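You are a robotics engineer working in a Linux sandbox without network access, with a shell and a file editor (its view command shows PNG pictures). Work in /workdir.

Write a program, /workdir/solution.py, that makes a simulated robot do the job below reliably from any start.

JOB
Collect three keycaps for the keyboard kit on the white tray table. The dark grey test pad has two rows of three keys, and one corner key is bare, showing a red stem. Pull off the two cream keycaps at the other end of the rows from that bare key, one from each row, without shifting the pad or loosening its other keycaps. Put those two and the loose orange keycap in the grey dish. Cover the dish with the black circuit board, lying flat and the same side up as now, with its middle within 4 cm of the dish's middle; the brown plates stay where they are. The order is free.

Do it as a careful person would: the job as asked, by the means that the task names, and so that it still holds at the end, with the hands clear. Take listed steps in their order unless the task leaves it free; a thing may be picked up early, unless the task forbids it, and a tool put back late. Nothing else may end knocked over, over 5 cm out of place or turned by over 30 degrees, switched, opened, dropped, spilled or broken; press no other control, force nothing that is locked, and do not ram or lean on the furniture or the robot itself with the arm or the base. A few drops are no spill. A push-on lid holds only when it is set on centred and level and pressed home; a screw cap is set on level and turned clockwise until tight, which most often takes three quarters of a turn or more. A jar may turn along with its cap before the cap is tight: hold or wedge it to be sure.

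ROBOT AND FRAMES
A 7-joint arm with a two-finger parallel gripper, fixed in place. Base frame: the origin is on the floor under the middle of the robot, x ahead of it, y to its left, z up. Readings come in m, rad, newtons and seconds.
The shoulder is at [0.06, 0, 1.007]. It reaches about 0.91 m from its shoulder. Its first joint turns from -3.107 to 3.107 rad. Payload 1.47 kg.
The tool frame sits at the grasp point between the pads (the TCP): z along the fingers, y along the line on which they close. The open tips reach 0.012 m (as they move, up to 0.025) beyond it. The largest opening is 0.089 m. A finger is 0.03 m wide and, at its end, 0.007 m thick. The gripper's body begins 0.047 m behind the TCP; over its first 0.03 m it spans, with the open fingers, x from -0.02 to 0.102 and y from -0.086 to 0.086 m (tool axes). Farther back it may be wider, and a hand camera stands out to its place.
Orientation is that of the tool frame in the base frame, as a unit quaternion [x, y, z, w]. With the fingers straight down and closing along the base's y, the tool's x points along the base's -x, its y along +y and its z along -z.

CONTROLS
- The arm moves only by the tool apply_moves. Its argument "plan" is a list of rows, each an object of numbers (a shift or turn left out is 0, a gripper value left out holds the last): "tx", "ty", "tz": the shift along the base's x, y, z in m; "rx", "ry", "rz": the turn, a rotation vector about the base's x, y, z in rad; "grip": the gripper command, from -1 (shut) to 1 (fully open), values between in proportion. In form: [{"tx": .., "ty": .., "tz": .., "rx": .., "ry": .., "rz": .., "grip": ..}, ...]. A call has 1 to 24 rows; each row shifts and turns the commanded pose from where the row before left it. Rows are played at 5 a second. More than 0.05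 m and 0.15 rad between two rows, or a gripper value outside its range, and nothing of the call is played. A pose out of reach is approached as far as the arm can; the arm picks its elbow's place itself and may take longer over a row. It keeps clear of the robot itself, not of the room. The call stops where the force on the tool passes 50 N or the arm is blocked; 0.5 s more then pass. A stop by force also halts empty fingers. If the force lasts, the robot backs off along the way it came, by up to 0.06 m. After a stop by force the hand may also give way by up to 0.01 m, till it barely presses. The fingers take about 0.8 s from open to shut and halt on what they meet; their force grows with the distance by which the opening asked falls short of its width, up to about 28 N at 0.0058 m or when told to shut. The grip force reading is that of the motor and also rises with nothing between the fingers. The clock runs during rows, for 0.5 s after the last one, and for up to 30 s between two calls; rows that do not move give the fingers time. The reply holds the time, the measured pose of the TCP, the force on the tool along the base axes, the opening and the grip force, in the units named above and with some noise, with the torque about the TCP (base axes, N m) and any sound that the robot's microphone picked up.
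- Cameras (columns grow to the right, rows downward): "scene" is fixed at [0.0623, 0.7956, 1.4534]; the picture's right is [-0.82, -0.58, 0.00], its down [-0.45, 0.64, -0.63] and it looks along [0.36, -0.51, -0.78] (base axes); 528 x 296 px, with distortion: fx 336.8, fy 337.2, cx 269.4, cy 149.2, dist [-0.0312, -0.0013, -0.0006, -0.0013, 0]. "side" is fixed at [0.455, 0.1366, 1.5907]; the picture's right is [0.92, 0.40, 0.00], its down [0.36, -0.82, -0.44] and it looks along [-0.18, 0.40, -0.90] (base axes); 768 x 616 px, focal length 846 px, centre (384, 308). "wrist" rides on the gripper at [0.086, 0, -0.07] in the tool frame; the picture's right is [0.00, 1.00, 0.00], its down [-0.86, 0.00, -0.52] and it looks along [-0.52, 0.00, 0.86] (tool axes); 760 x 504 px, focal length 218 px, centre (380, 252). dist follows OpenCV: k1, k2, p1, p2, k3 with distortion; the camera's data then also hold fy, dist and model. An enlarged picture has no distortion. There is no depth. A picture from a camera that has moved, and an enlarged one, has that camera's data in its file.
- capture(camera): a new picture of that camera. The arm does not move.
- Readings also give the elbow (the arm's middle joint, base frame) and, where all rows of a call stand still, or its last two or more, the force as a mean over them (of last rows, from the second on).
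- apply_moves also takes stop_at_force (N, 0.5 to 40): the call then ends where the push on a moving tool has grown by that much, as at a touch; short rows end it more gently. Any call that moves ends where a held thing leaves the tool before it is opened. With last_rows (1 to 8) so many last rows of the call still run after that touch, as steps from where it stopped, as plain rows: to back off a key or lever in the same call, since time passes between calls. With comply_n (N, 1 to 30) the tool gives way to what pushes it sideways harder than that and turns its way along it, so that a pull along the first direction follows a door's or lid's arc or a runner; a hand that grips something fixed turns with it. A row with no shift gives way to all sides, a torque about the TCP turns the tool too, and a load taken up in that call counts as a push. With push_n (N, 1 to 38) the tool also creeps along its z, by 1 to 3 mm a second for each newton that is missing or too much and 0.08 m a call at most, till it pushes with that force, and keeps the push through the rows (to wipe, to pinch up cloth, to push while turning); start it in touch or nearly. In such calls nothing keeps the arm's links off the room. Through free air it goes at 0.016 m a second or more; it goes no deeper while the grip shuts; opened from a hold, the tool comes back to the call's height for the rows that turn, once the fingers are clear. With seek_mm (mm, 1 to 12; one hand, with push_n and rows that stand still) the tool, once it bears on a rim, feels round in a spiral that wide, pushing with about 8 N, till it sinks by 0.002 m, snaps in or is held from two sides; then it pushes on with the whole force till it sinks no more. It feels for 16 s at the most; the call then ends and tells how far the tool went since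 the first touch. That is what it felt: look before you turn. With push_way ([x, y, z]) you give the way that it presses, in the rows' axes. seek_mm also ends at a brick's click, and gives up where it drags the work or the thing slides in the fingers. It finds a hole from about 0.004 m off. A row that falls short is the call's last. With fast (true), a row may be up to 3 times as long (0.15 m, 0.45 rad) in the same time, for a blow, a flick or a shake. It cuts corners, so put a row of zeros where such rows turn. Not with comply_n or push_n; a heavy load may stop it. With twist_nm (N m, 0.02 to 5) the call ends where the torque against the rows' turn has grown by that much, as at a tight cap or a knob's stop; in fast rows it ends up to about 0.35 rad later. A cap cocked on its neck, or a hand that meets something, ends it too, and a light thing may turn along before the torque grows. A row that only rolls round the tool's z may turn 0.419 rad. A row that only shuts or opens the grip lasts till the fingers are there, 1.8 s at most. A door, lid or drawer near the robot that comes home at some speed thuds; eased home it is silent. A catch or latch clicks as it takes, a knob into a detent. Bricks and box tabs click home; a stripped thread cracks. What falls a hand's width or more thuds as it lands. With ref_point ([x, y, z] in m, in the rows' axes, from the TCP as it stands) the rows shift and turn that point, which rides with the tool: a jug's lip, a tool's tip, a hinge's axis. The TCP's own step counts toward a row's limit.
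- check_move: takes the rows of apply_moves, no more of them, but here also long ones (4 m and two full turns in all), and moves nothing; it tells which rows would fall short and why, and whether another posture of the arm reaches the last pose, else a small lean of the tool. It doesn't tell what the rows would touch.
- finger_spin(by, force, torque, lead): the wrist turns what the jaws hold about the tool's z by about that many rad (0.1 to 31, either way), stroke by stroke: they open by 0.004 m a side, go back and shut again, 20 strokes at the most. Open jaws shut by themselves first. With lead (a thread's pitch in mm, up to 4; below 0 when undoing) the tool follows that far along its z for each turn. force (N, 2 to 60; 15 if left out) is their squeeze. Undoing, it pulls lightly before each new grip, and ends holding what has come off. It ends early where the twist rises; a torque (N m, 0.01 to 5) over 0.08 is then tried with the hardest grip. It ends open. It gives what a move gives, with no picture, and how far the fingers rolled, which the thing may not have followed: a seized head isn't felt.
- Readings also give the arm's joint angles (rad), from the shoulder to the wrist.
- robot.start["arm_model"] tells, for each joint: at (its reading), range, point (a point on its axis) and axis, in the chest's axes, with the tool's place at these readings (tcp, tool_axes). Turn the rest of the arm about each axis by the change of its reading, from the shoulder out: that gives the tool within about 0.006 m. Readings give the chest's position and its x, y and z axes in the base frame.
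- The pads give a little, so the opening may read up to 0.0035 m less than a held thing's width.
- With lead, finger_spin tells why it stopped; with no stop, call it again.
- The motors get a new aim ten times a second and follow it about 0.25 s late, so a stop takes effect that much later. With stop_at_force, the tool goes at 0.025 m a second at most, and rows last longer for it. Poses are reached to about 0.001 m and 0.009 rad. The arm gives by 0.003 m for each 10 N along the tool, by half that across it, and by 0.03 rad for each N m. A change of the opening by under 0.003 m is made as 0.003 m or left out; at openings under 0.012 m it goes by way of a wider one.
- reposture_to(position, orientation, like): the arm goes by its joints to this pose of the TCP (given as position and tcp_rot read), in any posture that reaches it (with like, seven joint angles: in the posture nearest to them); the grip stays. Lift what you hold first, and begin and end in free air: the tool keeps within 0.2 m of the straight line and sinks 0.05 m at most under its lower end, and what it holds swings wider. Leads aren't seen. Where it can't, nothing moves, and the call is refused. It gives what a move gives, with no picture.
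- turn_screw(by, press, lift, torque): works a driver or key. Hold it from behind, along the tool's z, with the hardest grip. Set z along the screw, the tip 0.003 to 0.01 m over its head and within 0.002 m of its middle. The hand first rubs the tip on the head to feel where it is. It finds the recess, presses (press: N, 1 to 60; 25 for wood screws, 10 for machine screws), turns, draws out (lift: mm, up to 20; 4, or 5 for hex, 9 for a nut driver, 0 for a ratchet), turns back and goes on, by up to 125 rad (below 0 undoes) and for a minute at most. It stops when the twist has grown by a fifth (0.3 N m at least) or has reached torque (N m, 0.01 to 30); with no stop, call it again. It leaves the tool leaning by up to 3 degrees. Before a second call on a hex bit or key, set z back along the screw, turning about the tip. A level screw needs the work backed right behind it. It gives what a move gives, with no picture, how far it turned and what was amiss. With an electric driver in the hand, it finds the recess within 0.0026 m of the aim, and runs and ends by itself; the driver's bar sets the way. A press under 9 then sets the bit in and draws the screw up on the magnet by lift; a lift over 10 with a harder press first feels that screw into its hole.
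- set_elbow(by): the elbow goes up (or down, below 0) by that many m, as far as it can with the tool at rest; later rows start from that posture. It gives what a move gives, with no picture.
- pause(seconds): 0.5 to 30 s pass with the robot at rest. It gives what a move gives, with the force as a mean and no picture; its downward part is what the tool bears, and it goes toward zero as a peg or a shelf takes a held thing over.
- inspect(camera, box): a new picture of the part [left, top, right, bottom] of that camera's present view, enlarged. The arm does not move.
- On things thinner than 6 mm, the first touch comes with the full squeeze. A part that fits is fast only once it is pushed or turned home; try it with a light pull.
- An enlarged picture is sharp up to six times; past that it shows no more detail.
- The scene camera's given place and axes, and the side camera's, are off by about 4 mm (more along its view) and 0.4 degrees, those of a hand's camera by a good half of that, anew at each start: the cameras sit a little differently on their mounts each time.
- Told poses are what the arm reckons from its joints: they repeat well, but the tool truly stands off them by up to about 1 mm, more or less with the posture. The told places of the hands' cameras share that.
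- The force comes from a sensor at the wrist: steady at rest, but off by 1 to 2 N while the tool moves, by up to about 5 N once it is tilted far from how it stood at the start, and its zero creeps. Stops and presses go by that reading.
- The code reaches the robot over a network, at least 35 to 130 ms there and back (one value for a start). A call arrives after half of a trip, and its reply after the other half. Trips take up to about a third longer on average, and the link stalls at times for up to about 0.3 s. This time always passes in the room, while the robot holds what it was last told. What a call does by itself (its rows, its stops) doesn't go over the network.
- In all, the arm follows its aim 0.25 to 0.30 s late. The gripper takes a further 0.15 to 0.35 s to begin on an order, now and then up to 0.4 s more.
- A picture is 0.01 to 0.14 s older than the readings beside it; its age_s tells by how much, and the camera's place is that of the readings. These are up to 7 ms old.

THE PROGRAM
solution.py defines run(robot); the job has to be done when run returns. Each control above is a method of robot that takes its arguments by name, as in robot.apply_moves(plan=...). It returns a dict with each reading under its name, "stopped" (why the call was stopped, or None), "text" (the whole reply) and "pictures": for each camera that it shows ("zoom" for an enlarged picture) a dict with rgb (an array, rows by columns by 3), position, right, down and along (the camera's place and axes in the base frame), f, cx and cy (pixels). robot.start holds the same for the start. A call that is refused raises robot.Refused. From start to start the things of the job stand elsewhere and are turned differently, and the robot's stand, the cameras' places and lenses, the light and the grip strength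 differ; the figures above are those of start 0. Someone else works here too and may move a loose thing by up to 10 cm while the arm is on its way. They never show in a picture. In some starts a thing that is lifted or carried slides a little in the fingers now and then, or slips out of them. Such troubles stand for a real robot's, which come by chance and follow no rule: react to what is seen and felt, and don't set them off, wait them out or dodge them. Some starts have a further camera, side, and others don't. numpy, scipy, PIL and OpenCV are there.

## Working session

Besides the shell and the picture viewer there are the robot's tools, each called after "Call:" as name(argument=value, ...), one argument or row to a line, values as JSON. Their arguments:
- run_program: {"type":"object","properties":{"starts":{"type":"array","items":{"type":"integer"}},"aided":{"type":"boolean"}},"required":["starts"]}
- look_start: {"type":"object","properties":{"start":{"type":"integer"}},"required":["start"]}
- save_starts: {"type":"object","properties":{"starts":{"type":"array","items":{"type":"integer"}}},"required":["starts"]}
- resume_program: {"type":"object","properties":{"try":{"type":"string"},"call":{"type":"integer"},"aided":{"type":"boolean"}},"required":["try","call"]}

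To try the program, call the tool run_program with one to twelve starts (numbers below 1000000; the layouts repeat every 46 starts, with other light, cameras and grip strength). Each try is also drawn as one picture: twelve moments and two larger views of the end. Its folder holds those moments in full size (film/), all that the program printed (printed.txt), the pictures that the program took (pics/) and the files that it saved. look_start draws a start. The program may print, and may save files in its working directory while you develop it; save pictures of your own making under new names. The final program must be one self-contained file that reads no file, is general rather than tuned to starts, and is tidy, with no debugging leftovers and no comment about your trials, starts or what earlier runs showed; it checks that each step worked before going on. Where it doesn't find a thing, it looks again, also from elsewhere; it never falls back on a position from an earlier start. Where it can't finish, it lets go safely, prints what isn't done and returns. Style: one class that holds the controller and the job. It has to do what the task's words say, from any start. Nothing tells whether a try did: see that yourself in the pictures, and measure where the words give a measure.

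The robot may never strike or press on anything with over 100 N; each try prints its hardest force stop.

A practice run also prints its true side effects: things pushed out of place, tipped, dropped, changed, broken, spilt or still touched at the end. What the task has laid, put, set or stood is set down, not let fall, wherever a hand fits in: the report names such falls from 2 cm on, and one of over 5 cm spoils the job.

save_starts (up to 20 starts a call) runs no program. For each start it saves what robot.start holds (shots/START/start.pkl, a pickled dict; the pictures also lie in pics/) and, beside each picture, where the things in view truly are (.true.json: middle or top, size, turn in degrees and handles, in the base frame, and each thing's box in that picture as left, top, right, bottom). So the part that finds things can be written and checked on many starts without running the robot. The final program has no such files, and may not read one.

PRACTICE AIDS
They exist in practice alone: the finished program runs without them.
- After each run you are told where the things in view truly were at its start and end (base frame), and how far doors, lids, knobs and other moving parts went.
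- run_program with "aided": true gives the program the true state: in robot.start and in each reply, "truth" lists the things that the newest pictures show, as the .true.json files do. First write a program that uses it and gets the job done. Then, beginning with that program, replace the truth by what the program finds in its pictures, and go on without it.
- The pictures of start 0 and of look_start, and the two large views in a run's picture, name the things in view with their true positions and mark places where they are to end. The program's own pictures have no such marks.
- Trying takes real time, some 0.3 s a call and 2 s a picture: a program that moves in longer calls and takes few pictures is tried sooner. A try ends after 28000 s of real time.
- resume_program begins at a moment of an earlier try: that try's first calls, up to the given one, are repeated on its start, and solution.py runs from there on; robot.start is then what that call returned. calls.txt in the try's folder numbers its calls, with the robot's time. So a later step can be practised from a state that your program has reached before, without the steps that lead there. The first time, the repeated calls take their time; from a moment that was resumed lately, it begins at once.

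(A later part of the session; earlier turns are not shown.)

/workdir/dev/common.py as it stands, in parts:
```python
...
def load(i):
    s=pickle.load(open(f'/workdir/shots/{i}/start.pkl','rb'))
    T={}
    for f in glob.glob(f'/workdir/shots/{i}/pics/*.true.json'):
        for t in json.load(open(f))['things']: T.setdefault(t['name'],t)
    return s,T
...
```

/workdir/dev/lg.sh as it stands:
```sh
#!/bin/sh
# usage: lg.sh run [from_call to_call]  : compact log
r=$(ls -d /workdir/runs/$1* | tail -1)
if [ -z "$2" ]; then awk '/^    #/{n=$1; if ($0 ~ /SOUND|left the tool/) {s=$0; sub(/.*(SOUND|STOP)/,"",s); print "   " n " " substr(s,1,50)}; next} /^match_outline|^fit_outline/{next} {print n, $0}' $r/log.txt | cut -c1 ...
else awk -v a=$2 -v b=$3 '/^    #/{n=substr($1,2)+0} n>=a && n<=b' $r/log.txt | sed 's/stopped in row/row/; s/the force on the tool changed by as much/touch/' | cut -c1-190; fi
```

```bash
cd /workdir && sed -n 316,640p dev/sol.py
```

```text
    def look(self, point=None, radius=None):
        """A wrist picture, enlarged around a point if one is given, with the hand masked."""
        picture = None
        if point is not None:
            right, down, along = (self.rotation.as_matrix() @ self.mount[1]).T
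            camera = dict(self.lens, right=right, down=down, along=along,
                          position=self.position + self.rotation.apply(self.mount[0]))
            box = self.zoom_box(camera, point, radius, self.picture_size)
            if box:
                picture = self.robot.inspect(camera="wrist", box=box)["pictures"]["zoom"]
        picture = picture or self.robot.capture(camera="wrist")["pictures"]["wrist"]
        view = self.corrected(self.as_view(picture), self.camera_fix)
        inner, tip = self.opening / 2 - 0.004, self.tip_reach(self.opening) + 0.004
        for side in (1, -1):
            finger = [(x, side * y, z) for x in (-0.019, 0.019) for y, z in (
                (inner, tip), (inner + 0.016, tip), (inner, -0.047), (inner + 0.045, -0.03))]
            self.hide(view, self.position + self.rotation.apply(finger))
        body = [(x, y, z) for x, z in ((0.038, -0.047), (-0.02, -0.08)) for y in (-0.3, 0.3)]
        self.hide(view, self.position + self.rotation.apply(body))
        return view

    def zoom_box(self, camera, point, radius, size):
        pixels = self.project(camera, point + self.lifted(self.rounded_box(np.full(2, radius), radius)))
        low, high = np.clip(pixels.min(0), 0, size), np.clip(pixels.max(0), 0, size)
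        return [int(value) for value in (*low, *high)] if (high - low).min() > 30 else None

    def fixed_views(self, point, radius):
        """Enlarged pictures of a place from whichever fixed cameras the room has."""
        for name, picture in self.robot.start["pictures"].items():
            if name != "wrist":
                camera = self.as_view(picture)
                box = self.zoom_box(camera, point, radius, camera["rgb"].shape[1::-1])
                if box:
                    yield self.as_view(self.robot.inspect(camera=name, box=box)["pictures"]["zoom"])

    def view_from_above(self, point, height, radius, axes=None):
        """Go over a point and look at it from between straight above and the camera's axis."""
        axes = self.yawed(self.heading) if axes is None else axes
        axes = self.easiest(point, axes, 2)
        self.travel(self.within_reach(point + 0.035 * axes[:, 0] + height * UP), self.tool(axes))
        return self.look(point, radius)

    def surveys(self):
        """Wide pictures of the tray, each from another place."""
        middle, axes = self.tray
        near = np.sign((self.shoulder() - middle) @ axes[:, 1]) * axes[:, 1]
        axes = self.easiest(middle, axes)
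        for across, nearer, height, turn in ((0.02, 0.12, 0.24, 0), (0.12, 0.08, 0.2, 0),
                                             (-0.02, 0.1, 0.24, np.pi), (0, -0.05, 0.18, np.pi / 2)):
            place = self.lifted(middle + across * axes[:, 0] + nearer * near, self.level + height)
            self.travel(self.within_reach(place), self.tool(axes @ self.yawed(turn)))
            yield self.look()

    # ------------------------------------------------------------------ outlines

    def match_outline(self, view, outline, middle, half, spacing, yaws, channel, sign, least_seen=0.75):
        """Search a level square for an outline. Returns its score and pose.

        The sign is 1 for a shape darker than its ground, -1 for a lighter one, and 0 for a thin
        rim that may look either way.
        """
        points, normals = self.along_outline(outline, spacing / 2)
        radius = int(np.linalg.norm(outline, axis=1).max() / spacing) + 2
        places = self.grid(middle, half + radius * spacing, spacing)
        image, seen = self.sample(view, places)
        shade = gaussian_filter(np.log(image[..., channel] + 10), 0.7 if sign else 0.3)
        slope = (cv2.Sobel(shade, -1, 1, 0) + 1j * cv2.Sobel(shade, -1, 0, 1)) / 8
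        seen = cv2.erode(seen.astype(np.float32), np.ones((5, 5), np.uint8))
        if sign:
            slope = sign * seen * slope / np.hypot(np.abs(slope), 0.1)
        else:
            sharp = slope * seen - gaussian_filter(slope * seen, 1.5)
            slope = seen * gaussian_filter(sharp ** 2, 0.8) / (gaussian_filter(np.abs(sharp) ** 2, 0.8) + 0.0002)
        fields = [slope.real.astype(np.float32), slope.imag.astype(np.float32), seen]
        best = (-1.0, None)
        for yaw in yaws:
            axes = self.yawed(yaw)
            columns, rows = (np.round(points @ axes[:2, :2].T / spacing).astype(int) + radius).T
            facing = (normals @ [1, 1j] * np.exp(1j * yaw)) ** (1 if sign else 2)
            sums = []
            for field, weights in zip(fields, (facing.real, facing.imag, 1.0)):
                kernel = np.zeros((2 * radius + 1,) * 2, np.float32)
                np.add.at(kernel, (rows, columns), weights / len(points))
                sums.append(cv2.matchTemplate(field, kernel, cv2.TM_CCORR))
            scores = (sums[0] + sums[1]) / np.maximum(sums[2], least_seen)
            row, column = np.unravel_index(np.argmax(scores), scores.shape)
            if scores[row, column] > best[0]:
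                best = (float(scores[row, column]), (places[row + radius, column + radius], axes))
        return best

    def find_edges(self, view, pose, points, normals, reach, channel, sign, thickness):
        """The sharpest step across an outline near each of its points, as pixels."""
        middle, axes = pose
        pixel = np.linalg.norm(middle - view["position"]) / view["f"]
        offsets = np.linspace(-reach, reach, 41)
        facing = ((((view["position"] - middle) @ axes)[:2] - points) * normals).sum(1) > 0
        points = np.c_[points, -thickness * facing]
        across = self.lifted(normals)
        image, seen = self.sample(
            view, middle + (points[:, None] + offsets[:, None] * across[:, None]) @ axes.T)
        shade = sign * image[..., channel]
        blur = max(1.0, 0.7 * pixel / (offsets[1] - offsets[0]))
        slope = gaussian_filter1d(shade, blur, axis=1, order=1)
        relative = slope / (gaussian_filter1d(image[..., channel], blur, axis=1) + 10) ** 1.3
        peak = np.argmax((relative * np.exp(-0.5 * (offsets / reach) ** 2))[:, 3:-3], 1) + 3
        index, around = np.arange(len(points)), peak[:, None] + np.arange(-3, 4)
        weights = np.maximum(slope[index[:, None], around], 1e-6) ** 2
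        found = points + across * ((weights * offsets[around]).sum(1) / weights.sum(1))[:, None]
        outer, inner = (image[index, np.clip(peak + k, 0, 40), channel] + 10 for k in (8, -8))
        good = seen.all(1) & ((outer / inner) ** sign > 1.2)
        pixels = self.project(view, middle + found[good] @ axes.T)
        return pixels, points[good], normals[good], seen.all(1).sum()

    def fit_outline(self, views, outline, pose, channel, sign, thickness, freedom):
        """Fit a pose to the edges in views, given how freely it may shift and turn.

        Returns the share of the visible outline that agrees, and the pose.
        """
        points, normals = self.along_outline(outline, 0.003)
        pixel = np.linalg.norm(pose[0] - views[0]["position"]) / views[0]["f"]
        for reach in np.maximum([0.008, 0.004, 0.002, 0.002], 2.5 * pixel):
            edges = [self.find_edges(view, pose, points, normals, reach, channel, sign, thickness)
                     for view in views]
            if sum(len(edge[0]) for edge in edges) < 20:
                return 0.0, pose

            def moved(change):
                return pose[0] + change[:3], Rotation.from_rotvec(change[3:]).as_matrix() @ pose[1]

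            def misfit(change):
                middle, axes = moved(change)
                gaps = []
                for view, (pixels, model, across, _) in zip(views, edges):
                    planes = (middle + model[:, 2:] * axes[:, 2], axes)
                    gaps.append(((self.onto_plane(view, pixels, planes) - model[:, :2]) * across).sum(1))
                return np.r_[np.concatenate(gaps) / (0.15 * reach), change / freedom]

            fit = least_squares(misfit, np.zeros(6), loss="cauchy", x_scale=[0.001] * 3 + [0.01] * 3)
            pose = moved(fit.x)
        return (np.abs(fit.fun[:-6]) < 2.5).sum() / sum(edge[3] for edge in edges), pose

    # ------------------------------------------------------ tray, board and dish

    def spot_board(self, view, middle, half, spacing, heights):
        """The board's rough pose in a view, searched at several heights, and its score."""
        return max((self.match_outline(view, BOARD_OUTLINE, self.lifted(middle, height), half, spacing,
                                       np.radians(np.arange(0, 360, 6)), 0, 1) for height in heights),
                   key=lambda match: match[0])

    def fit_board(self, views, pose, may_tilt=False):
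        tilt = 1.0 if may_tilt else 1e-5
        return self.fit_outline(views, BOARD_OUTLINE, pose, 0, 1, BOARD_THICKNESS,
                                np.array([1, 1, 0.05, tilt, tilt, 1]))

    def board_sightings(self):
        """Places that may hold the board: first by the start pictures, then all round."""
        heights = self.position[2] - np.array([0.31, 0.25, 0.19])
        matches = [self.spot_board(self.as_view(picture), self.shoulder(), 0.8, 0.005, heights)
                   for picture in self.robot.start["pictures"].values()]
        for score, pose in sorted(matches, key=lambda match: -match[0]):
            if score > 0.65:
                yield pose[0]
        start = np.arctan2(*(self.position - self.shoulder())[1::-1])
        for turn in (0, 0.6, 1.2, 0.3, -0.6, -1.2):
            yield self.lifted(self.shoulder() + 0.45 * self.yawed(start + turn)[:, 0], heights[1])

    def find_tray(self):
        """Find the board, and from it the tray and the height of its floor."""
        height = self.position[2]
        for place in self.board_sightings():
            self.move(self.within_reach(self.lifted(place, height)))
            view = self.look()
            score, pose = self.spot_board(view, place, 0.25, 0.004, place[2] + np.arange(-0.06, 0.07, 0.02))
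            if score < 0.7:
                continue
            close = self.look(pose[0], 0.13)
            for _ in range(2):
                agreement, pose = self.fit_board([close], pose)
            if agreement < 0.7:
                continue
            self.board = self.plates = pose
            self.level = pose[0][2] - BOARD_HEIGHT
            if self.spot_tray(view):
                return True
        return False

    def spot_tray(self, view):
        outline = self.rounded_box(TRAY_HALF, 0.012)
        score, pose = self.match_outline(view, outline, self.lifted(self.board[0], self.level + TRAY_RIM_HEIGHT),
                                         0.2, 0.004, np.radians(np.arange(0, 180, 2)), 2, -1, 0.6)
        if score > 0.45:
            self.tray = pose
        return score > 0.45

    def fit_tray(self, view):
        """Set the tray's rim right where a view shows it."""
        agreement, pose = self.fit_outline([view], self.rounded_box(TRAY_HALF, 0.012), self.tray, 2, -1, 0.0,
                                           np.array([0.003, 0.003, 1e-6, 1e-5, 1e-5, 0.002]))
        if agreement > 0.5:
            self.tray = pose

    def masked(self, view, *bodies):
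        """A copy of a view in which the pad and any further convex bodies count as not seen."""
        view = dict(view, clear=view["clear"].copy())
        if self.pad:
            middle, axes = self.pad_case()
            corners = self.rounded_box(PAD_HALF + 0.003, 0.004)
            bodies += (middle + np.vstack([self.lifted(corners, z) for z in (0, -PAD_HEIGHT)]) @ axes.T,)
        for body in bodies:
            self.hide(view, body)
        return view

    def board_body(self, pose):
        return pose[0] + self.lifted(BOARD_OUTLINE * [1.03, 1.08]) @ pose[1].T

    def spot_dish(self, view, middle, half, least_seen=0.75, yaws=np.radians(np.arange(0, 180, 3))):
        """The score and the pose of the dish's rim near a place in a view."""
        return self.match_outline(
            self.masked(view, self.board_body(self.board)), self.rounded_box(DISH_HALF, 0.01),
            self.lifted(middle, self.level + DISH_HEIGHT), half, 0.0015, yaws, 1, 0, least_seen)

    def track_dish(self, views):
        """Follow the dish into the first of some views that shows it.

        Returns how far it lies from where it was last seen, or None if none does.
        """
        middle, axes = self.dish
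        for view in views:
            score, pose = self.spot_dish(view, middle, 0.009, 0.45, self.yaw_of(axes) + np.radians(np.arange(-6, 7, 2)))
            if score < 0.85:
                other_score, other = self.spot_dish(view, middle, 0.13, 0.6)
                if other_score > max(score + 0.05, 0.7):
                    score, pose = other_score, other
            if score > 0.62:
                turn = self.wrap(self.yaw_of(pose[1]) - self.yaw_of(axes), np.pi)
                self.dish = pose[0], axes @ self.yawed(turn)
                return np.linalg.norm(pose[0] - middle) + 0.05 * abs(turn)
        return None

    def views_of_dish(self):
        """Pictures that need no move, as when something is held."""
        yield self.look()
        yield from self.fixed_views(self.dish[0], 0.2)

    def dish_sightings(self):
        """Places that may hold the dish: the last one, then those that wide pictures suggest."""
        if self.dish:
            yield self.dish
        for view in self.surveys():
            score, pose = self.spot_dish(view, self.tray[0], 0.2)
            if score > 0.6:
                yield pose

    def find_dish(self):
        """Find the dish with a free hand and see what it holds. Returns whether it was found."""
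        for self.dish in self.dish_sightings():
            for _ in range(3):
                view = self.view_from_above(self.dish[0], 0.09, 0.1)
                drift = self.track_dish([view])
                if drift is None:
                    break
                if drift < 0.02:
                    self.in_dish = self.dish_contents(view)
                    return True
        return False

    def dish_contents(self, view):
        """The places of the caps in the dish, in its own frame; they are lighter than its floor."""
        places = self.grid(self.dish[0] + (DISH_FLOOR + CAP_HEIGHT - DISH_HEIGHT) * UP, 0.06, 0.0005, self.dish[1])
        image, seen = self.sample(view, places)
        inside = seen & (self.box_distance(places, self.dish, DISH_HALF) < -0.003)
        red = cv2.morphologyEx(image[..., 0].astype(np.uint8), cv2.MORPH_CLOSE, np.ones((7, 7)))
        red[~inside] = np.median(red[inside])
        colour = self.orangeness(image)
        lighter = np.maximum(np.log((red + 8.0) / (cv2.medianBlur(red, 121) + 8.0)),
                             0.6 * inside * (colour - np.median(colour[inside])))
        scores = cv2.blur(cv2.morphologyEx(lighter, cv2.MORPH_OPEN, np.ones((13, 13))), (23, 23))
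        self.last_scores = []
        spots = []
        while scores.max() > 0.25:
            self.last_scores.append(round(float(scores.max()), 2))
            peak = places[scores > scores.max() - 0.01]
            place = peak[np.argmin(np.linalg.norm(peak - np.median(peak, 0), axis=1))]
            spots.append(self.lifted((place - self.dish[0]) @ self.dish[1]))
            scores[np.linalg.norm(places - place, axis=-1) < 0.015] = 0
        return spots

    # ------------------------------------------------------------------- the pad

    @staticmethod
    def redness(image):
        red, green, blue = np.moveaxis(np.log(image + 6), -1, 0)
        return red - np.maximum(green, blue) - 0.8 * np.abs(green - blue)

    def spot_pad(self, view):
        """The pad's rough pose in a wide view, from a red stem beside light caps on a dark case."""
        spacing = 0.001
        places = self.grid(self.lifted(self.tray[0], self.level + PAD_HEIGHT + KEY_HEIGHT), 0.28, spacing)
        image, seen = self.sample(view, places)
        seen &= self.box_distance(places, self.tray, TRAY_HALF) < 0.02
        red = cv2.GaussianBlur(self.redness(image), (0, 0), 1.2) * seen
        shade = np.log(cv2.blur(image.mean(2), (7, 7)) + 10)
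        case = np.array([(x, y) for x in np.arange(-0.03, 0.031, 0.01) for y in (0.028, 0.058)]
                        + [(x, y) for x in (-0.036, 0.036) for y in np.arange(-0.01, 0.03, 0.01)])
        turns = np.array([self.yawed(yaw) for yaw in np.radians(np.arange(0, 360, 3))])
        layout = np.einsum("aij,nj->ani", turns[:, :2, :2], np.vstack([OTHER_KEYS, case]) - BARE_KEY)
        best = (1.0, None)
        for row, column in np.argwhere((red == cv2.dilate(red, np.ones((9, 9)))) & (red > 0.25)):
            for nudge in self.grid(np.zeros(3), 0.002, 0.002).reshape(-1, 3):
                index = np.round((layout + nudge[:2]) / spacing).astype(int) + (column, row)
                index = np.clip(index, 0, len(shade) - 1)
                caps, dark = np.split(shade[index[..., 1], index[..., 0]], [len(OTHER_KEYS)], 1)
                scores = ((caps.min(1) + caps.mean(1)) / 2 - np.percentile(dark, 90, axis=1)
                          + min(red[row, column], 0.5))
                if scores.max() > best[0]:
                    axes = turns[np.argmax(scores)]
                    best = (scores.max(), (places[row, column] + nudge - axes @ self.lifted(BARE_KEY), axes))
        return best[1]

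    def find_legends(self, view):
        """The pixels of the digits that a view shows on the pad, and their keys."""
        spacing = 0.00015
        places = self.grid(self.pad[0], 0.042, spacing, self.pad[1])
        image, seen = self.sample(view, places)
```

```bash
cd /workdir && sed -n 640,950p dev/sol.py
```

```text
        image, seen = self.sample(view, places)
        shade = cv2.GaussianBlur(image.mean(2), (0, 0), 1.0)
        paper = cv2.morphologyEx(shade, cv2.MORPH_CLOSE, cv2.getStructuringElement(cv2.MORPH_ELLIPSE, (17, 17)))
        ink = 1 - shade / (paper + 1)
        count, labels, stats, _ = cv2.connectedComponentsWithStats((ink > 0.22).astype(np.uint8))
        light, digits = np.percentile(paper, 90), []
        for label in range(1, count):
            width, height = stats[label, 2:4] * spacing
            if 0.0025 < width < 0.008 and 0.0045 < height < 0.009 and stats[label, 4] * spacing ** 2 > 4e-6:
                blot = cv2.dilate((labels == label).astype(np.uint8), np.ones((5, 5), np.uint8)) > 0
                ground = paper[blot]
                if ground.min() > 0.6 * ground.max() and ground.mean() > 0.45 * light and seen[blot].all():
                    digits.append(np.average(places[blot], 0, np.maximum(ink[blot] - 0.08, 0)))
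        keys = np.vstack([END_KEYS, OTHER_KEYS])
        offsets = ((np.reshape(digits, (-1, 3)) - self.pad[0]) @ self.pad[1])[:, None, :2] - keys
        pairs = max((np.argwhere(np.linalg.norm(offsets - shift, axis=2) < 0.003)
                     for shift in offsets.reshape(-1, 2) if np.linalg.norm(shift) < KEY_PITCH / 2),
                    key=len, default=np.zeros((0, 2), int))
        if not self.pad_is_whole:
            pairs = pairs[pairs[:, 1] >= len(END_KEYS)]
        return self.project(view, np.reshape(digits, (-1, 3))[pairs[:, 0]]), keys[pairs[:, 1]]

    def fit_pad(self, sightings):
        """Fit the pad's pose together with the wrist camera's true place on its mount.

        Returns the usual misfit of the digits, the pose and the change to the camera.
        """
        def moved(change):
            return self.pad[0] + change[6:9], Rotation.from_rotvec(change[9:]).as_matrix() @ self.pad[1]

        def misfit(change):
            gaps = [self.onto_plane(self.corrected(view, change[:6]), pixels, moved(change)) - keys
                    for view, pixels, keys in sightings]
            return np.r_[np.vstack(gaps).ravel() / 0.0002,
                         (self.camera_fix + change[:6]) / ([0.002] * 3 + [0.004] * 3)]

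        fit = least_squares(misfit, np.zeros(12), x_scale=0.001)
        fit = least_squares(misfit, fit.x, x_scale=0.001, loss="cauchy", f_scale=1.5)
        return 0.0002 * np.median(np.abs(fit.fun[:-6])), moved(fit.x), fit.x[:6]

    def measure_pad(self):
        """Look at the keys from three sides; this also calibrates the wrist camera."""
        middle, yaw = self.pad[0], self.yaw_of(self.pad[1])
        side = min((1, -1), key=lambda side: self.wrist_turn(middle, yaw)[1]
                   + 9 * self.crosses_stop(middle, yaw, side * np.pi))
        sightings = []
        for turn, height in ((0, 0.12), (0, 0.06), (np.pi / 2, 0.06), (np.pi, 0.06)):
            self.travel(self.within_reach(middle + height * UP), self.tool(self.yawed(yaw + side * turn)))
            view = self.look(middle, 0.05)
            pixels, keys = self.find_legends(view)
            if len(keys) >= 3:
                sightings.append((view, pixels, keys))
        if len(sightings) < 3:
            return False
        misfit, pose, change = self.fit_pad(sightings)
        if misfit > 0.0004:
            return False
        self.pad = pose
        self.camera_fix = self.camera_fix + change
        self.feel_pad_height()
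        return True

    def feel_pad_height(self):
        """Touch the pad's case, since no picture tells how high the camera sits on the hand."""
        middle, axes = self.pad
        spot, normal = middle + axes @ (-0.012, 0.034, -KEY_HEIGHT), axes[:, 2]
        self.set_opening(0)
        if self.travel(spot + (0.025 + self.tip_reach(0)) * normal, self.tool(self.easiest(spot, axes))):
            error = self.touch_down(spot, normal, 0.006) + 0.0002
            if abs(error) < 0.006:
                self.pad = middle + error * UP, axes
                self.camera_fix[:3] -= error * self.mount[1][2]
            self.move(self.position + 0.03 * normal)
        self.set_opening(0.06)

    def crosses_stop(self, position, heading, turn):
        """Whether the last joint would meet its stop in a turn that starts at a heading."""
        joint = self.wrap(np.arctan2(*(position - self.shoulder())[1::-1]) - heading - np.pi)
        return abs(joint - turn) > np.pi

    def track_pad(self, view, least):
        """Follow a small shift of the pad in a close view. Returns whether it is still there."""
        pixels, keys = self.find_legends(view)
        if len(keys) < least:
            return False
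        shifts = self.onto_plane(view, pixels, self.pad) - keys
        shift = np.median(shifts, axis=0)
        if np.linalg.norm(shift) > 0.005 or np.median(np.linalg.norm(shifts - shift, axis=1)) > 0.0008:
            return False
        self.pad = self.pad[0] + self.pad[1] @ self.lifted(shift), self.pad[1]
        return True

    def find_pad(self):
        """Find and measure the pad. Returns a close view of its keys, or None."""
        self.set_opening(0.06)
        if self.pad:
            view = self.view_from_above(self.pad[0], 0.08, 0.05, self.pad[1])
            if self.track_pad(view, 3):
                return view
        for wide in self.surveys():
            self.pad = self.spot_pad(wide)
            if self.pad and self.measure_pad():
                return self.view_from_above(self.pad[0], 0.08, 0.05, self.pad[1])
        self.pad = None
        return None

    def capped_ends(self, view):
        """The end keys whose red stems do not show."""
        def red_area(key):
            stem = self.pad[0] + self.pad[1] @ self.lifted(key, -0.006)
            image, _ = self.sample(view, self.grid(stem, 0.007, 0.0005, self.pad[1]))
            return (self.redness(image) > 0.35).sum() * 0.0005 ** 2

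        return [key for key in END_KEYS if red_area(key) < 0.3 * red_area(BARE_KEY)]

    def pad_point(self, key, height=0.0):
        return self.pad[0] + self.pad[1] @ self.lifted(key, height)

    def lower_to_keys(self, key, offset, axes, opening):
        """Bring the open fingertips to just short of a place by a key, correcting by the digits.

        Returns that place, or None if the way was not free.
        """
        def short_of(distance):
            return self.pad_point(key) + offset + (distance + self.tip_reach(opening)) * axes[:, 2]

        axes = min((axes, axes @ self.yawed(np.pi)), key=lambda choice: (
            self.wrist_turn(self.pad[0], self.yaw_of(choice))[1] + 5 * (choice[:, 0] @ self.pad[1][:, 0] > 0)))
        depth = -offset @ axes[:, 2]
        self.set_opening(opening)
        if (self.move(short_of(depth + 0.02), self.tool(axes), 0.02, 0.0015)
                and self.track_pad(self.look(self.pad[0], 0.045), 1)
                and self.move(short_of(depth + 0.005), self.tool(axes), 0.008, 0.0007, guarded=True)):
            self.free_force = self.force()
            return self.pad_point(key) + offset
        return None

    def back_off(self):
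        self.move(self.position - 0.025 * self.rotation.apply(UP), step=0.008)

    def loosen_caps(self):
        """Spring the end caps from their stems and leave them resting there.

        The pad is lighter than a straight pull. A squeeze across both rows puts no load on it, and
        the fingers then lever the caps past their catch while their heels hold the case down.
        """
        along, across, normal = self.pad[1].T
        spot = self.lower_to_keys(END_KEYS.mean(0), -0.008 * along - KEY_HEIGHT * normal, self.pad[1], 0.043)
        if spot is not None and self.touch_down(spot, normal, 0.003) < 0.003:
            self.pad_is_whole = False
            self.set_opening(0.027)
            heel = self.tips - FINGER_WIDTH / 2 * along
            self.play([self.row(-0.0013 * normal)] * 3)
            self.pivot(heel, -np.radians(3.5) * across, np.zeros(3), 3)
            self.set_opening(0.043)
        self.back_off()

    def leaning_axes(self, key, lean):
        """The pad's axes, tipped away from the other row."""
        return Rotation.from_rotvec(-np.sign(key[1]) * lean * self.pad[1][:, 0]).as_matrix() @ self.pad[1]

    def choose_key(self, capped, failed):
        """The end key that a leaning hand gets at best."""
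        def cost(key):
            top, axes = self.pad_point(key), self.leaning_axes(key, LEAN)
            finger = top + np.array([(x, 0.022 * np.sign(key[1]), 0) for x in (0.008, -0.022)]) @ self.pad[1].T
            return (1000 * max(self.overreach(top + 0.05 * axes[:, 2], -axes[:, 2]), 0)
                    + 300 * max(0.004 - self.box_distance(finger, self.dish, DISH_HALF).min(), 0)
                    + sum(0.8 for old in failed if (old == key).all()) + 0.5 * (key[1] < 0))

        return min(capped, key=cost)

    def pinch_cap(self, key, crowded):
        """Pinch a cap that rests on its stem. Returns whether it is held.

        Beside the other cap the hand has to lean, so that one finger gets past the top edge while
        the other, standing on the case, gets below the skirt.
        """
        along, _, normal = self.pad[1].T
        lean, opening = LEAN * crowded, 0.023
        axes = self.leaning_axes(key, lean)
        offset = LOOSE_RISE * normal - 0.008 * along
        if crowded:
            middle = (CAP_WIDTH - CAP_TOP_WIDTH) / 4 * np.cos(lean) + CAP_HEIGHT / 2 * np.sin(lean)
            depth = (KEY_HEIGHT + LOOSE_RISE - (middle + opening / 2 + FINGER_THICKNESS) * np.sin(lean)) / np.cos(lean)
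            offset += np.sign(key[1]) * (middle - 0.0004) * axes[:, 1] - depth * axes[:, 2]
        else:
            offset -= 0.007 * normal
        spot = self.lower_to_keys(key, offset, axes, opening)
        if spot is None:
            return False
        if crowded:
            if not -0.004 < self.touch_down(spot, axes[:, 2]) < 0.003:
                return False
            self.play([self.row(-0.0008 * axes[:, 2])])
        elif self.feel(-normal, (self.tips - spot) @ normal, 0.001):
            return False
        self.set_opening(0.011)
        return 0.0135 < self.opening < 0.0205

    def draw_cap_off(self):
        """Lift the pinched cap along its stem. Returns whether it hangs free of the pad."""
        normal, start = self.pad[1][:, 2], self.position
        for rise in (0.003, 0.003):
            self.play([self.row(rise / 2 * normal)] * 2)
            if not self.holding:
                return False
            if (self.force() - self.free_force) @ normal < -0.9:
                self.move(start, step=0.002, tolerance=0.001)
                return False
        return True

    def pull_cap(self, key, crowded):
        """Take a loosened cap. Returns whether it hangs in the upright hand, clear of the keys."""
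        if not (self.pinch_cap(key, crowded) and self.draw_cap_off()):
            if self.holding:
                self.set_opening(0.023)
            self.back_off()
            return False
        self.move(self.position + (self.carry_height() - self.tips[2]) * UP - 0.012 * self.pad[1][:, 0], step=0.005)
        return self.holding and self.move(self.lifted(self.tips, self.carry_height() + self.tip_reach(self.opening)),
                                          self.tool(self.yawed(self.heading)), step=0.02)

    def carry_height(self):
        """A height for the fingertips that lets a held cap just clear the keys."""
        if self.pad is None:
            return self.level + PAD_HEIGHT + KEY_HEIGHT + 0.011
        corners = self.pad[0] + self.lifted(self.rounded_box(KEY_PITCH * np.array([1.5, 1]), 0)) @ self.pad[1].T
        return corners[:, 2].max() + 0.011

    # ---------------------------------------------------------------- loose caps

    @staticmethod
    def orangeness(image):
        red, green, blue = np.moveaxis(np.log(image + 8), -1, 0)
        return np.minimum(red - blue, 3.5 * (red - green)) - 2 * np.maximum(red - green - 0.85, 0)

    def pad_case(self):
        return self.pad[0] + self.pad[1] @ (PAD_MIDDLE - KEY_HEIGHT * UP), self.pad[1]

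    def floor_at(self, point):
        """The height of whatever a small thing at this place lies on."""
        if self.dish and self.box_distance(point, self.dish, DISH_HALF) < 0:
            return self.level + DISH_FLOOR
        if self.pad and self.box_distance(point, self.pad_case(), PAD_HALF) < 0:
            middle, axes = self.pad_case()
            return middle[2] - (point - middle)[:2] @ axes[:2, 2] / axes[2, 2]
        if self.box_distance(point, self.plates, PLATES_HALF) < -0.004:
            return self.level + BOARD_HEIGHT
        return self.level

    def clearance(self, points, floor, others):
        """The distance of points from everything that stands higher than a floor."""
        things = [(-self.box_distance(points, self.tray, TRAY_HALF - TRAY_RIM_WIDTH), TRAY_RIM_HEIGHT),
                  (self.box_distance(points, self.plates, PLATES_HALF), BOARD_HEIGHT)]
        if self.dish:
            wall = np.maximum(self.box_distance(points, self.dish, DISH_HALF + 0.001),
                              -self.box_distance(points, self.dish, DISH_HALF - DISH_WALL))
            things.append((wall, DISH_HEIGHT))
        if self.pad:
            things += [(self.box_distance(points, self.pad_case(), PAD_HALF), PAD_HEIGHT),
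                       (self.box_distance(points, self.pad, KEY_PITCH * np.array([1.5, 1])), np.inf)]
        things += [(np.linalg.norm(points[..., :2] - other[:2], axis=-1) - 0.012, np.inf) for other in others]
        return np.min([distance for distance, height in things if self.level + height > floor + 0.002], 0)

    def finger_prints(self, opening):
        """Points along the edges of both fingertips, in the frame that tool() takes."""
        return np.array([(x, side * y, 0) for x in np.linspace(-0.5, 0.5, 7) * FINGER_WIDTH for side in (1, -1)
                         for y in (opening / 2, opening / 2 + FINGER_THICKNESS)])

    def spot_orange(self, view):
        """The orange cap's rough place in a wide view, or None."""
        places = self.grid(self.lifted(self.tray[0], self.level + 0.006), 0.25, 0.001)
        image, seen = self.sample(view, places)
        colour = cv2.blur(self.orangeness(image), (7, 7))
        ring = cv2.getStructuringElement(cv2.MORPH_ELLIPSE, (47, 47)).astype(np.float32)
        ring[7:-7, 7:-7] = 0
        scores = cv2.erode(colour, np.ones((5, 5))) - cv2.filter2D(colour, -1, ring / ring.sum())
        scores *= seen & (self.box_distance(places, self.tray, TRAY_HALF) < -0.01)
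        return places[np.unravel_index(np.argmax(scores), scores.shape)] if scores.max() > 0.55 else None

    def fit_cap(self, view, places, blot, floor):
        """Fit a cap's silhouette to a blot. Returns the overlap, the cap's foot and its yaw."""
        spacing, eye = np.linalg.norm(places[0, 1] - places[0, 0]), view["position"]
        corners = np.array([(x * width / 2, y * width / 2, z) for x in (1, -1) for y in (1, -1)
                            for width, z in ((CAP_WIDTH, 0), (CAP_TOP_WIDTH, CAP_HEIGHT))])
        start = self.lifted(places[blot].mean(0), floor)

        def mismatch(guess):
            rays = start + self.lifted(guess) / 1000 + corners @ self.yawed(guess[2] / 10).T - eye
            flat = eye[:2] + rays[:, :2] * (places[0, 0, 2] - eye[2]) / rays[:, 2:]
            hull = cv2.convexHull(np.round((flat - places[0, 0, :2]) / spacing * 16).astype(np.int32))
            shape = cv2.fillConvexPoly(np.zeros(blot.shape, np.uint8), hull, 1, cv2.LINE_8, 4) > 0
            return 1 - (shape & blot).sum() / (shape | blot).sum()

        guess = min((np.array([0, 0, turn]) for turn in np.arange(0, 15.7, 1.5)), key=mismatch)
        fit = minimize(mismatch, guess, method="Nelder-Mead", options={
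            "initial_simplex": guess + 1.5 * np.eye(4, 3, -1), "xatol": 0.05, "fatol": 1e-3})
        return 1 - fit.fun, start + self.lifted(fit.x) / 1000, fit.x[2] / 10

    def measure_orange(self, view, near):
        """The orange cap's foot and yaw in a close view, or None."""
        floor = self.floor_at(near)
        places = self.grid(self.lifted(near, floor + CAP_HEIGHT / 2), 0.035, 0.0003)
        image, seen = self.sample(view, places)
        colour = cv2.GaussianBlur(self.orangeness(image), (0, 0), 1) * seen
        colour *= self.box_distance(places, self.tray, TRAY_HALF) < -0.003
        blots = (colour > max(0.6 * np.percentile(colour, 98) + 0.1, 0.6)).astype(np.uint8)
        blots = cv2.morphologyEx(blots, cv2.MORPH_OPEN, np.ones((5, 5), np.uint8))
        contours = cv2.findContours(blots, cv2.RETR_EXTERNAL, cv2.CHAIN_APPROX_SIMPLE)[0]
        if not contours:
```

```bash
cd /workdir && sh dev/lg.sh 050_start0 14 21 | grep -v TRUTH;  sh dev/lg.sh 050_start0 37 46 | grep -v TRUTH
```

```text
    #14 inspect {'camera': 'wrist', 'box': [309, 190, 450, 307]}
fit_pad -> (0.0001,([0.4788, 0.4755, 0.7752],A(-77.5,tilt 7.6)),[-0.0012, -0.0021, -0.0012, -0.0025, -0.0037, -0.0012])
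    #15 apply2 t23 p[0.4808, 0.4766, 0.8305] F[0.27, -0.41, -0.29] M[0.07, 0.05, 0.0] w0.0000 g23 j7 1.72
    #16 apply3 t24 p[0.5046, 0.493, 0.8254] F[0.3, -0.2, -0.1] M[0.03, 0.05, 0.0] w0.0000 g23 j7 1.76
    #17 apply2 t25 p[0.5043, 0.494, 0.8149] F[0.1, -0.2, 0.0] M[0.03, 0.01, -0.01] w0.0000 g22 j7 1.78
    #18 apply10 t27 p[0.5061, 0.4946, 0.7959] F[0.2, -0.1, 0.0] M[0.03, 0.02, 0.0] w0.0000 g23 j7 1.77
    #19 apply22 t32 p[0.5088, 0.4952, 0.7859] F[-0.4, 0.1, 1.2] M[0.03, -0.01, 0.0] w0.0000 g22 j7 1.77 STOP row 21: touch 
touch_down -> -0.0046
    #20 apply2 t33 p[0.504, 0.4939, 0.8152] F[-0.1, -0.1, -0.3] M[0.02, -0.01, 0.0] w0.0000 g23 j7 1.78
    #21 apply2 t35 p[0.5042, 0.4937, 0.8152] F[-0.04, 0.03, -0.26] M[0.0, -0.01, 0.0] w0.0605 g0 j7 1.78
measure_pad -> True
    #37 apply2 t51 p[0.4713, 0.51, 0.8508] F[0.15, 0.11, -0.23] M[-0.04, 0.01, 0.0] w0.0437 g0 j7 1.93
    #38 apply3 t52 p[0.4666, 0.5006, 0.8136] F[0.1, -0.1, -0.3] M[0.02, 0.02, 0.0] w0.0437 g0 j7 1.89
    #39 inspect {'camera': 'wrist', 'box': [304, 153, 458, 293]}
track_pad -> True
    #40 apply3 t54 p[0.4705, 0.5002, 0.7992] F[0.0, 0.2, -0.2] M[-0.03, 0.0, -0.01] w0.0437 g0 j7 1.87
    #41 apply2 t55 p[0.4701, 0.5007, 0.7993] F[0.0, 0.2, -0.1] M[-0.04, 0.0, -0.01] w0.0437 g0 j7 1.88
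    #42 pause t56 p[0.47, 0.5007, 0.7993] F[0.04, 0.18, -0.18] M[-0.03, 0.01, -0.01] w0.0437 g0 j7 1.88
lower_to_keys -> [0.4751, 0.5018, 0.7575]
    #43 apply8 t58 p[0.4719, 0.5016, 0.7847] F[0.0, -0.3, 1.2] M[0.07, 0.09, 0.01] w0.0437 g0 j7 1.87
    #44 apply12 t60 p[0.472, 0.5016, 0.7846] F[-0.4, -0.5, 1.4] M[0.05, 0.06, 0.01] w0.0437 g0 j7 1.87 STOP row 6: touch a
touch_down -> 0.0038
    #45 apply5 t62 p[0.4694, 0.5007, 0.8087] F[0.1, 0.0, -0.1] M[0.0, 0.01, 0.0] w0.0437 g0 j7 1.89
loosen_caps -> None
    #46 apply2 t63 p[0.4694, 0.5007, 0.8087] F[0.12, -0.02, -0.13] M[0.0, 0.02, 0.0] w0.0605 g0 j7 1.89
```

```bash
cd /workdir/dev && cat x4.py | head -60; python3 - <<'E'
import pickle,glob
for f in sorted(glob.glob('/workdir/runs/04[12]_*/shots.pkl')):
    S=pickle.load(open(f,'rb')); print(f,len(S))
    for s in S: print('  ',s['kind'],s.get('name'),s['view']['rgb'].shape, {k[-6:]:(v[0],v[1],v[2]) for k,v in s['truth'].items() if k==s.get('name')} if isinstance(s['truth'],dict) else type(s['truth']), list(s['state']) if s is S[0] else '')
E
```

```text
import json as _json, pickle as _pk
def _main(job):
    rng = np.random.default_rng(int(abs(job.position[0]) * 1e5) + int(job.robot.start["pictures"]["wrist"]["rgb"].mean() * 100))
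    job.find_tray(); job.find_pad()
    if job.measure_board(): job.plates, job.level = job.board, job.board[0][2] - BOARD_HEIGHT
    job.find_dish()
    shots = []
    def record(name, near):
        for kind in ("wide", "top"):
            if kind == "wide": view = job.view_from_above(job.lifted(near, job.level), 0.15, 0.11)
            else:
                t = job.lifted(job.robot.T[name][0], job.level) + job.lifted(rng.normal(0, 0.002, 2))
                axes = job.easiest(t, job.yawed(job.heading))
                job.set_opening(0.05)
                job.travel(job.within_reach(t + 0.07 * axes[:, 0] + 0.085 * UP), job.tool(axes))
                view = job.look(t, 0.04)
            shots.append(dict(kind=kind, name=name, near=near, view=view, truth=dict(job.robot.T), state={k: getattr(job, k) for k in ("level", "tray", "plates", "board", "dish", "pad")}))
    def scatter(name):
        mode = rng.integers(6)
        mid = (job.pad[0] + job.dish[0]) / 2
        spot = [job.pad[0] - 0.045 * job.pad[1][:, 0], job.dish[0], job.board[0], mid, mid, mid][mode] + job.lifted(rng.uniform(-1, 1, 2)) * (0.02 if mode < 3 else 0.12)
        if job.box_distance(spot, job.tray, TRAY_HALF) > -0.04: spot = mid
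        axes = job.yawed(job.heading + rng.uniform(-0.7, 0.7))
        tilt = rng.choice([0, 0.6, 1.0])
        rot = Rotation.from_rotvec(tilt * axes[:, 1]) * job.tool(axes)
        job.move(job.lifted(job.position, job.level + 0.1))
        job.move(job.within_reach(job.lifted(spot, job.level + 0.1)), rot)
        job.move(job.lifted(job.position, job.level + 0.075), guarded=True)
        near = job.tips
        job.set_opening(0.04)
        job.move(job.position + 0.03 * UP)
        record(name, near)
        print(name, "mode", mode, "tilt", tilt, job.robot.T[name])
    failed = []
    for attempt in range(6):
        capped = job.capped_ends(job.find_pad())
        if not capped: break
        ok = job.pull_cap(capped, failed)
        name = "keycap one" if failed[-1][0][1] > 0 else "keycap four"
        if ok: scatter(name)
        else: print("pull failed", name)
    record("orange keycap", np.array(job.robot.T["orange keycap"][0]))
    _pk.dump(shots, open("shots.pkl", "wb"))
/workdir/runs/041_start10/shots.pkl 6
   wide keycap one (504, 760, 3) {'ap one': ([0.34, 0.539, 0.748], 86.0, 180)} ['level', 'tray', 'plates', 'board', 'dish', 'pad']
   top keycap one (504, 760, 3) {'ap one': ([0.34, 0.539, 0.748], 86.0, 180)} 
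   wide keycap four (504, 760, 3) {'p four': ([0.389, 0.462, 0.748], -91.0, 180)} 
   top keycap four (504, 760, 3) {'p four': ([0.389, 0.462, 0.748], -91.0, 180)} 
   wide orange keycap (504, 760, 3) {'keycap': ([0.368, 0.415, 0.744], 83.0, 0)} 
   top orange keycap (504, 760, 3) {'keycap': ([0.368, 0.415, 0.744], 83.0, 0)} 
/workdir/runs/041_start12/shots.pkl 6
   wide keycap four (504, 760, 3) {'p four': ([0.537, 0.42, 0.765], -49.0, 43)} ['level', 'tray', 'plates', 'board', 'dish', 'pad']
   top keycap four (504, 760, 3) {'p four': ([0.537, 0.42, 0.765], -49.0, 43)} 
   wide keycap one (504, 760, 3) {'ap one': ([0.513, 0.452, 0.75], 111.0, 116)} 
   top keycap one (504, 760, 3) {'ap one': ([0.513, 0.452, 0.75], 111.0, 116)} 
   wide orange keycap (504, 760, 3) {'keycap': ([0.394, 0.396, 0.744], -2.0, 0)} 
   top orange keycap (504, 760, 3) {'keycap': ([0.394, 0.396, 0.744], -2.0, 0)} 
/workdir/runs/041_start5/shots.pkl 6
   wide keycap one (504, 760, 3) {'ap one': ([0.413, 0.503, 0.748], 73.0, 104)} ['level', 'tray', 'plates', 'board', 'dish', 'pad']
   top keycap one (504, 760, 3) {'ap one': ([0.413, 0.503, 0.748], 73.0, 104)} 
   wide keycap four (504, 760, 3) {'p four': ([0.331, 0.5, 0.748], 1.0, 180)} 
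   top keycap four (504, 760, 3) {'p four': ([0.331, 0.5, 0.748], 1.0, 180)} 
   wide orange keycap (504, 760, 3) {'keycap': ([0.372, 0.37, 0.744], 70.0, 0)} 
   top orange keycap (504, 760, 3) {'keycap': ([0.372, 0.37, 0.744], 70.0, 0)} 
/workdir/runs/042_start10/shots.pkl 6
   wide keycap one (504, 760, 3) {'ap one': ([0.349, 0.51, 0.752], 13.0, 104)} ['level', 'tray', 'plates', 'board', 'dish', 'pad']
   top keycap one (504, 760, 3) {'ap one': ([0.349, 0.51, 0.752], 13.0, 104)} 
   wide keycap four (504, 760, 3) {'p four': ([0.382, 0.513, 0.752], -52.0, 108)} 
   top keycap four (504, 760, 3) {'p four': ([0.382, 0.513, 0.752], -52.0, 108)} 
   wide orange keycap (504, 760, 3) {'keycap': ([0.368, 0.415, 0.744], 83.0, 0)} 
   top orange keycap (504, 760, 3) {'keycap': ([0.368, 0.415, 0.744], 83.0, 0)} 
/workdir/runs/042_start3/shots.pkl 2
   wide orange keycap (504, 760, 3) {'keycap': ([0.493, 0.442, 0.744], 58.0, 0)} ['level', 'tray', 'plates', 'board', 'dish', 'pad']
   top orange keycap (504, 760, 3) {'keycap': ([0.493, 0.442, 0.744], 58.0, 0)} 
```

```bash
cd /workdir/dev && python3 - <<'E'
import pickle,glob,cv2,numpy as np
tops=[];wides=[]
for f in sorted(glob.glob('/workdir/runs/04[12]_*/shots.pkl')):
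    for s in pickle.load(open(f,'rb')):
        (tops if s['kind']=='top' else wides).append(cv2.resize(s['view']['rgb'][...,::-1],(380,252),interpolation=cv2.INTER_AREA))
def m(L,n):
    L=L+[np.zeros_like(L[0])]*(-len(L)%4)
    cv2.imwrite(n,np.vstack([np.hstack(L[i:i+4]) for i in range(0,len(L),4)]))
m(tops,'/tmp/tops.png'); m(wides,'/tmp/wides.png')
E
```

```text
(no output)
```

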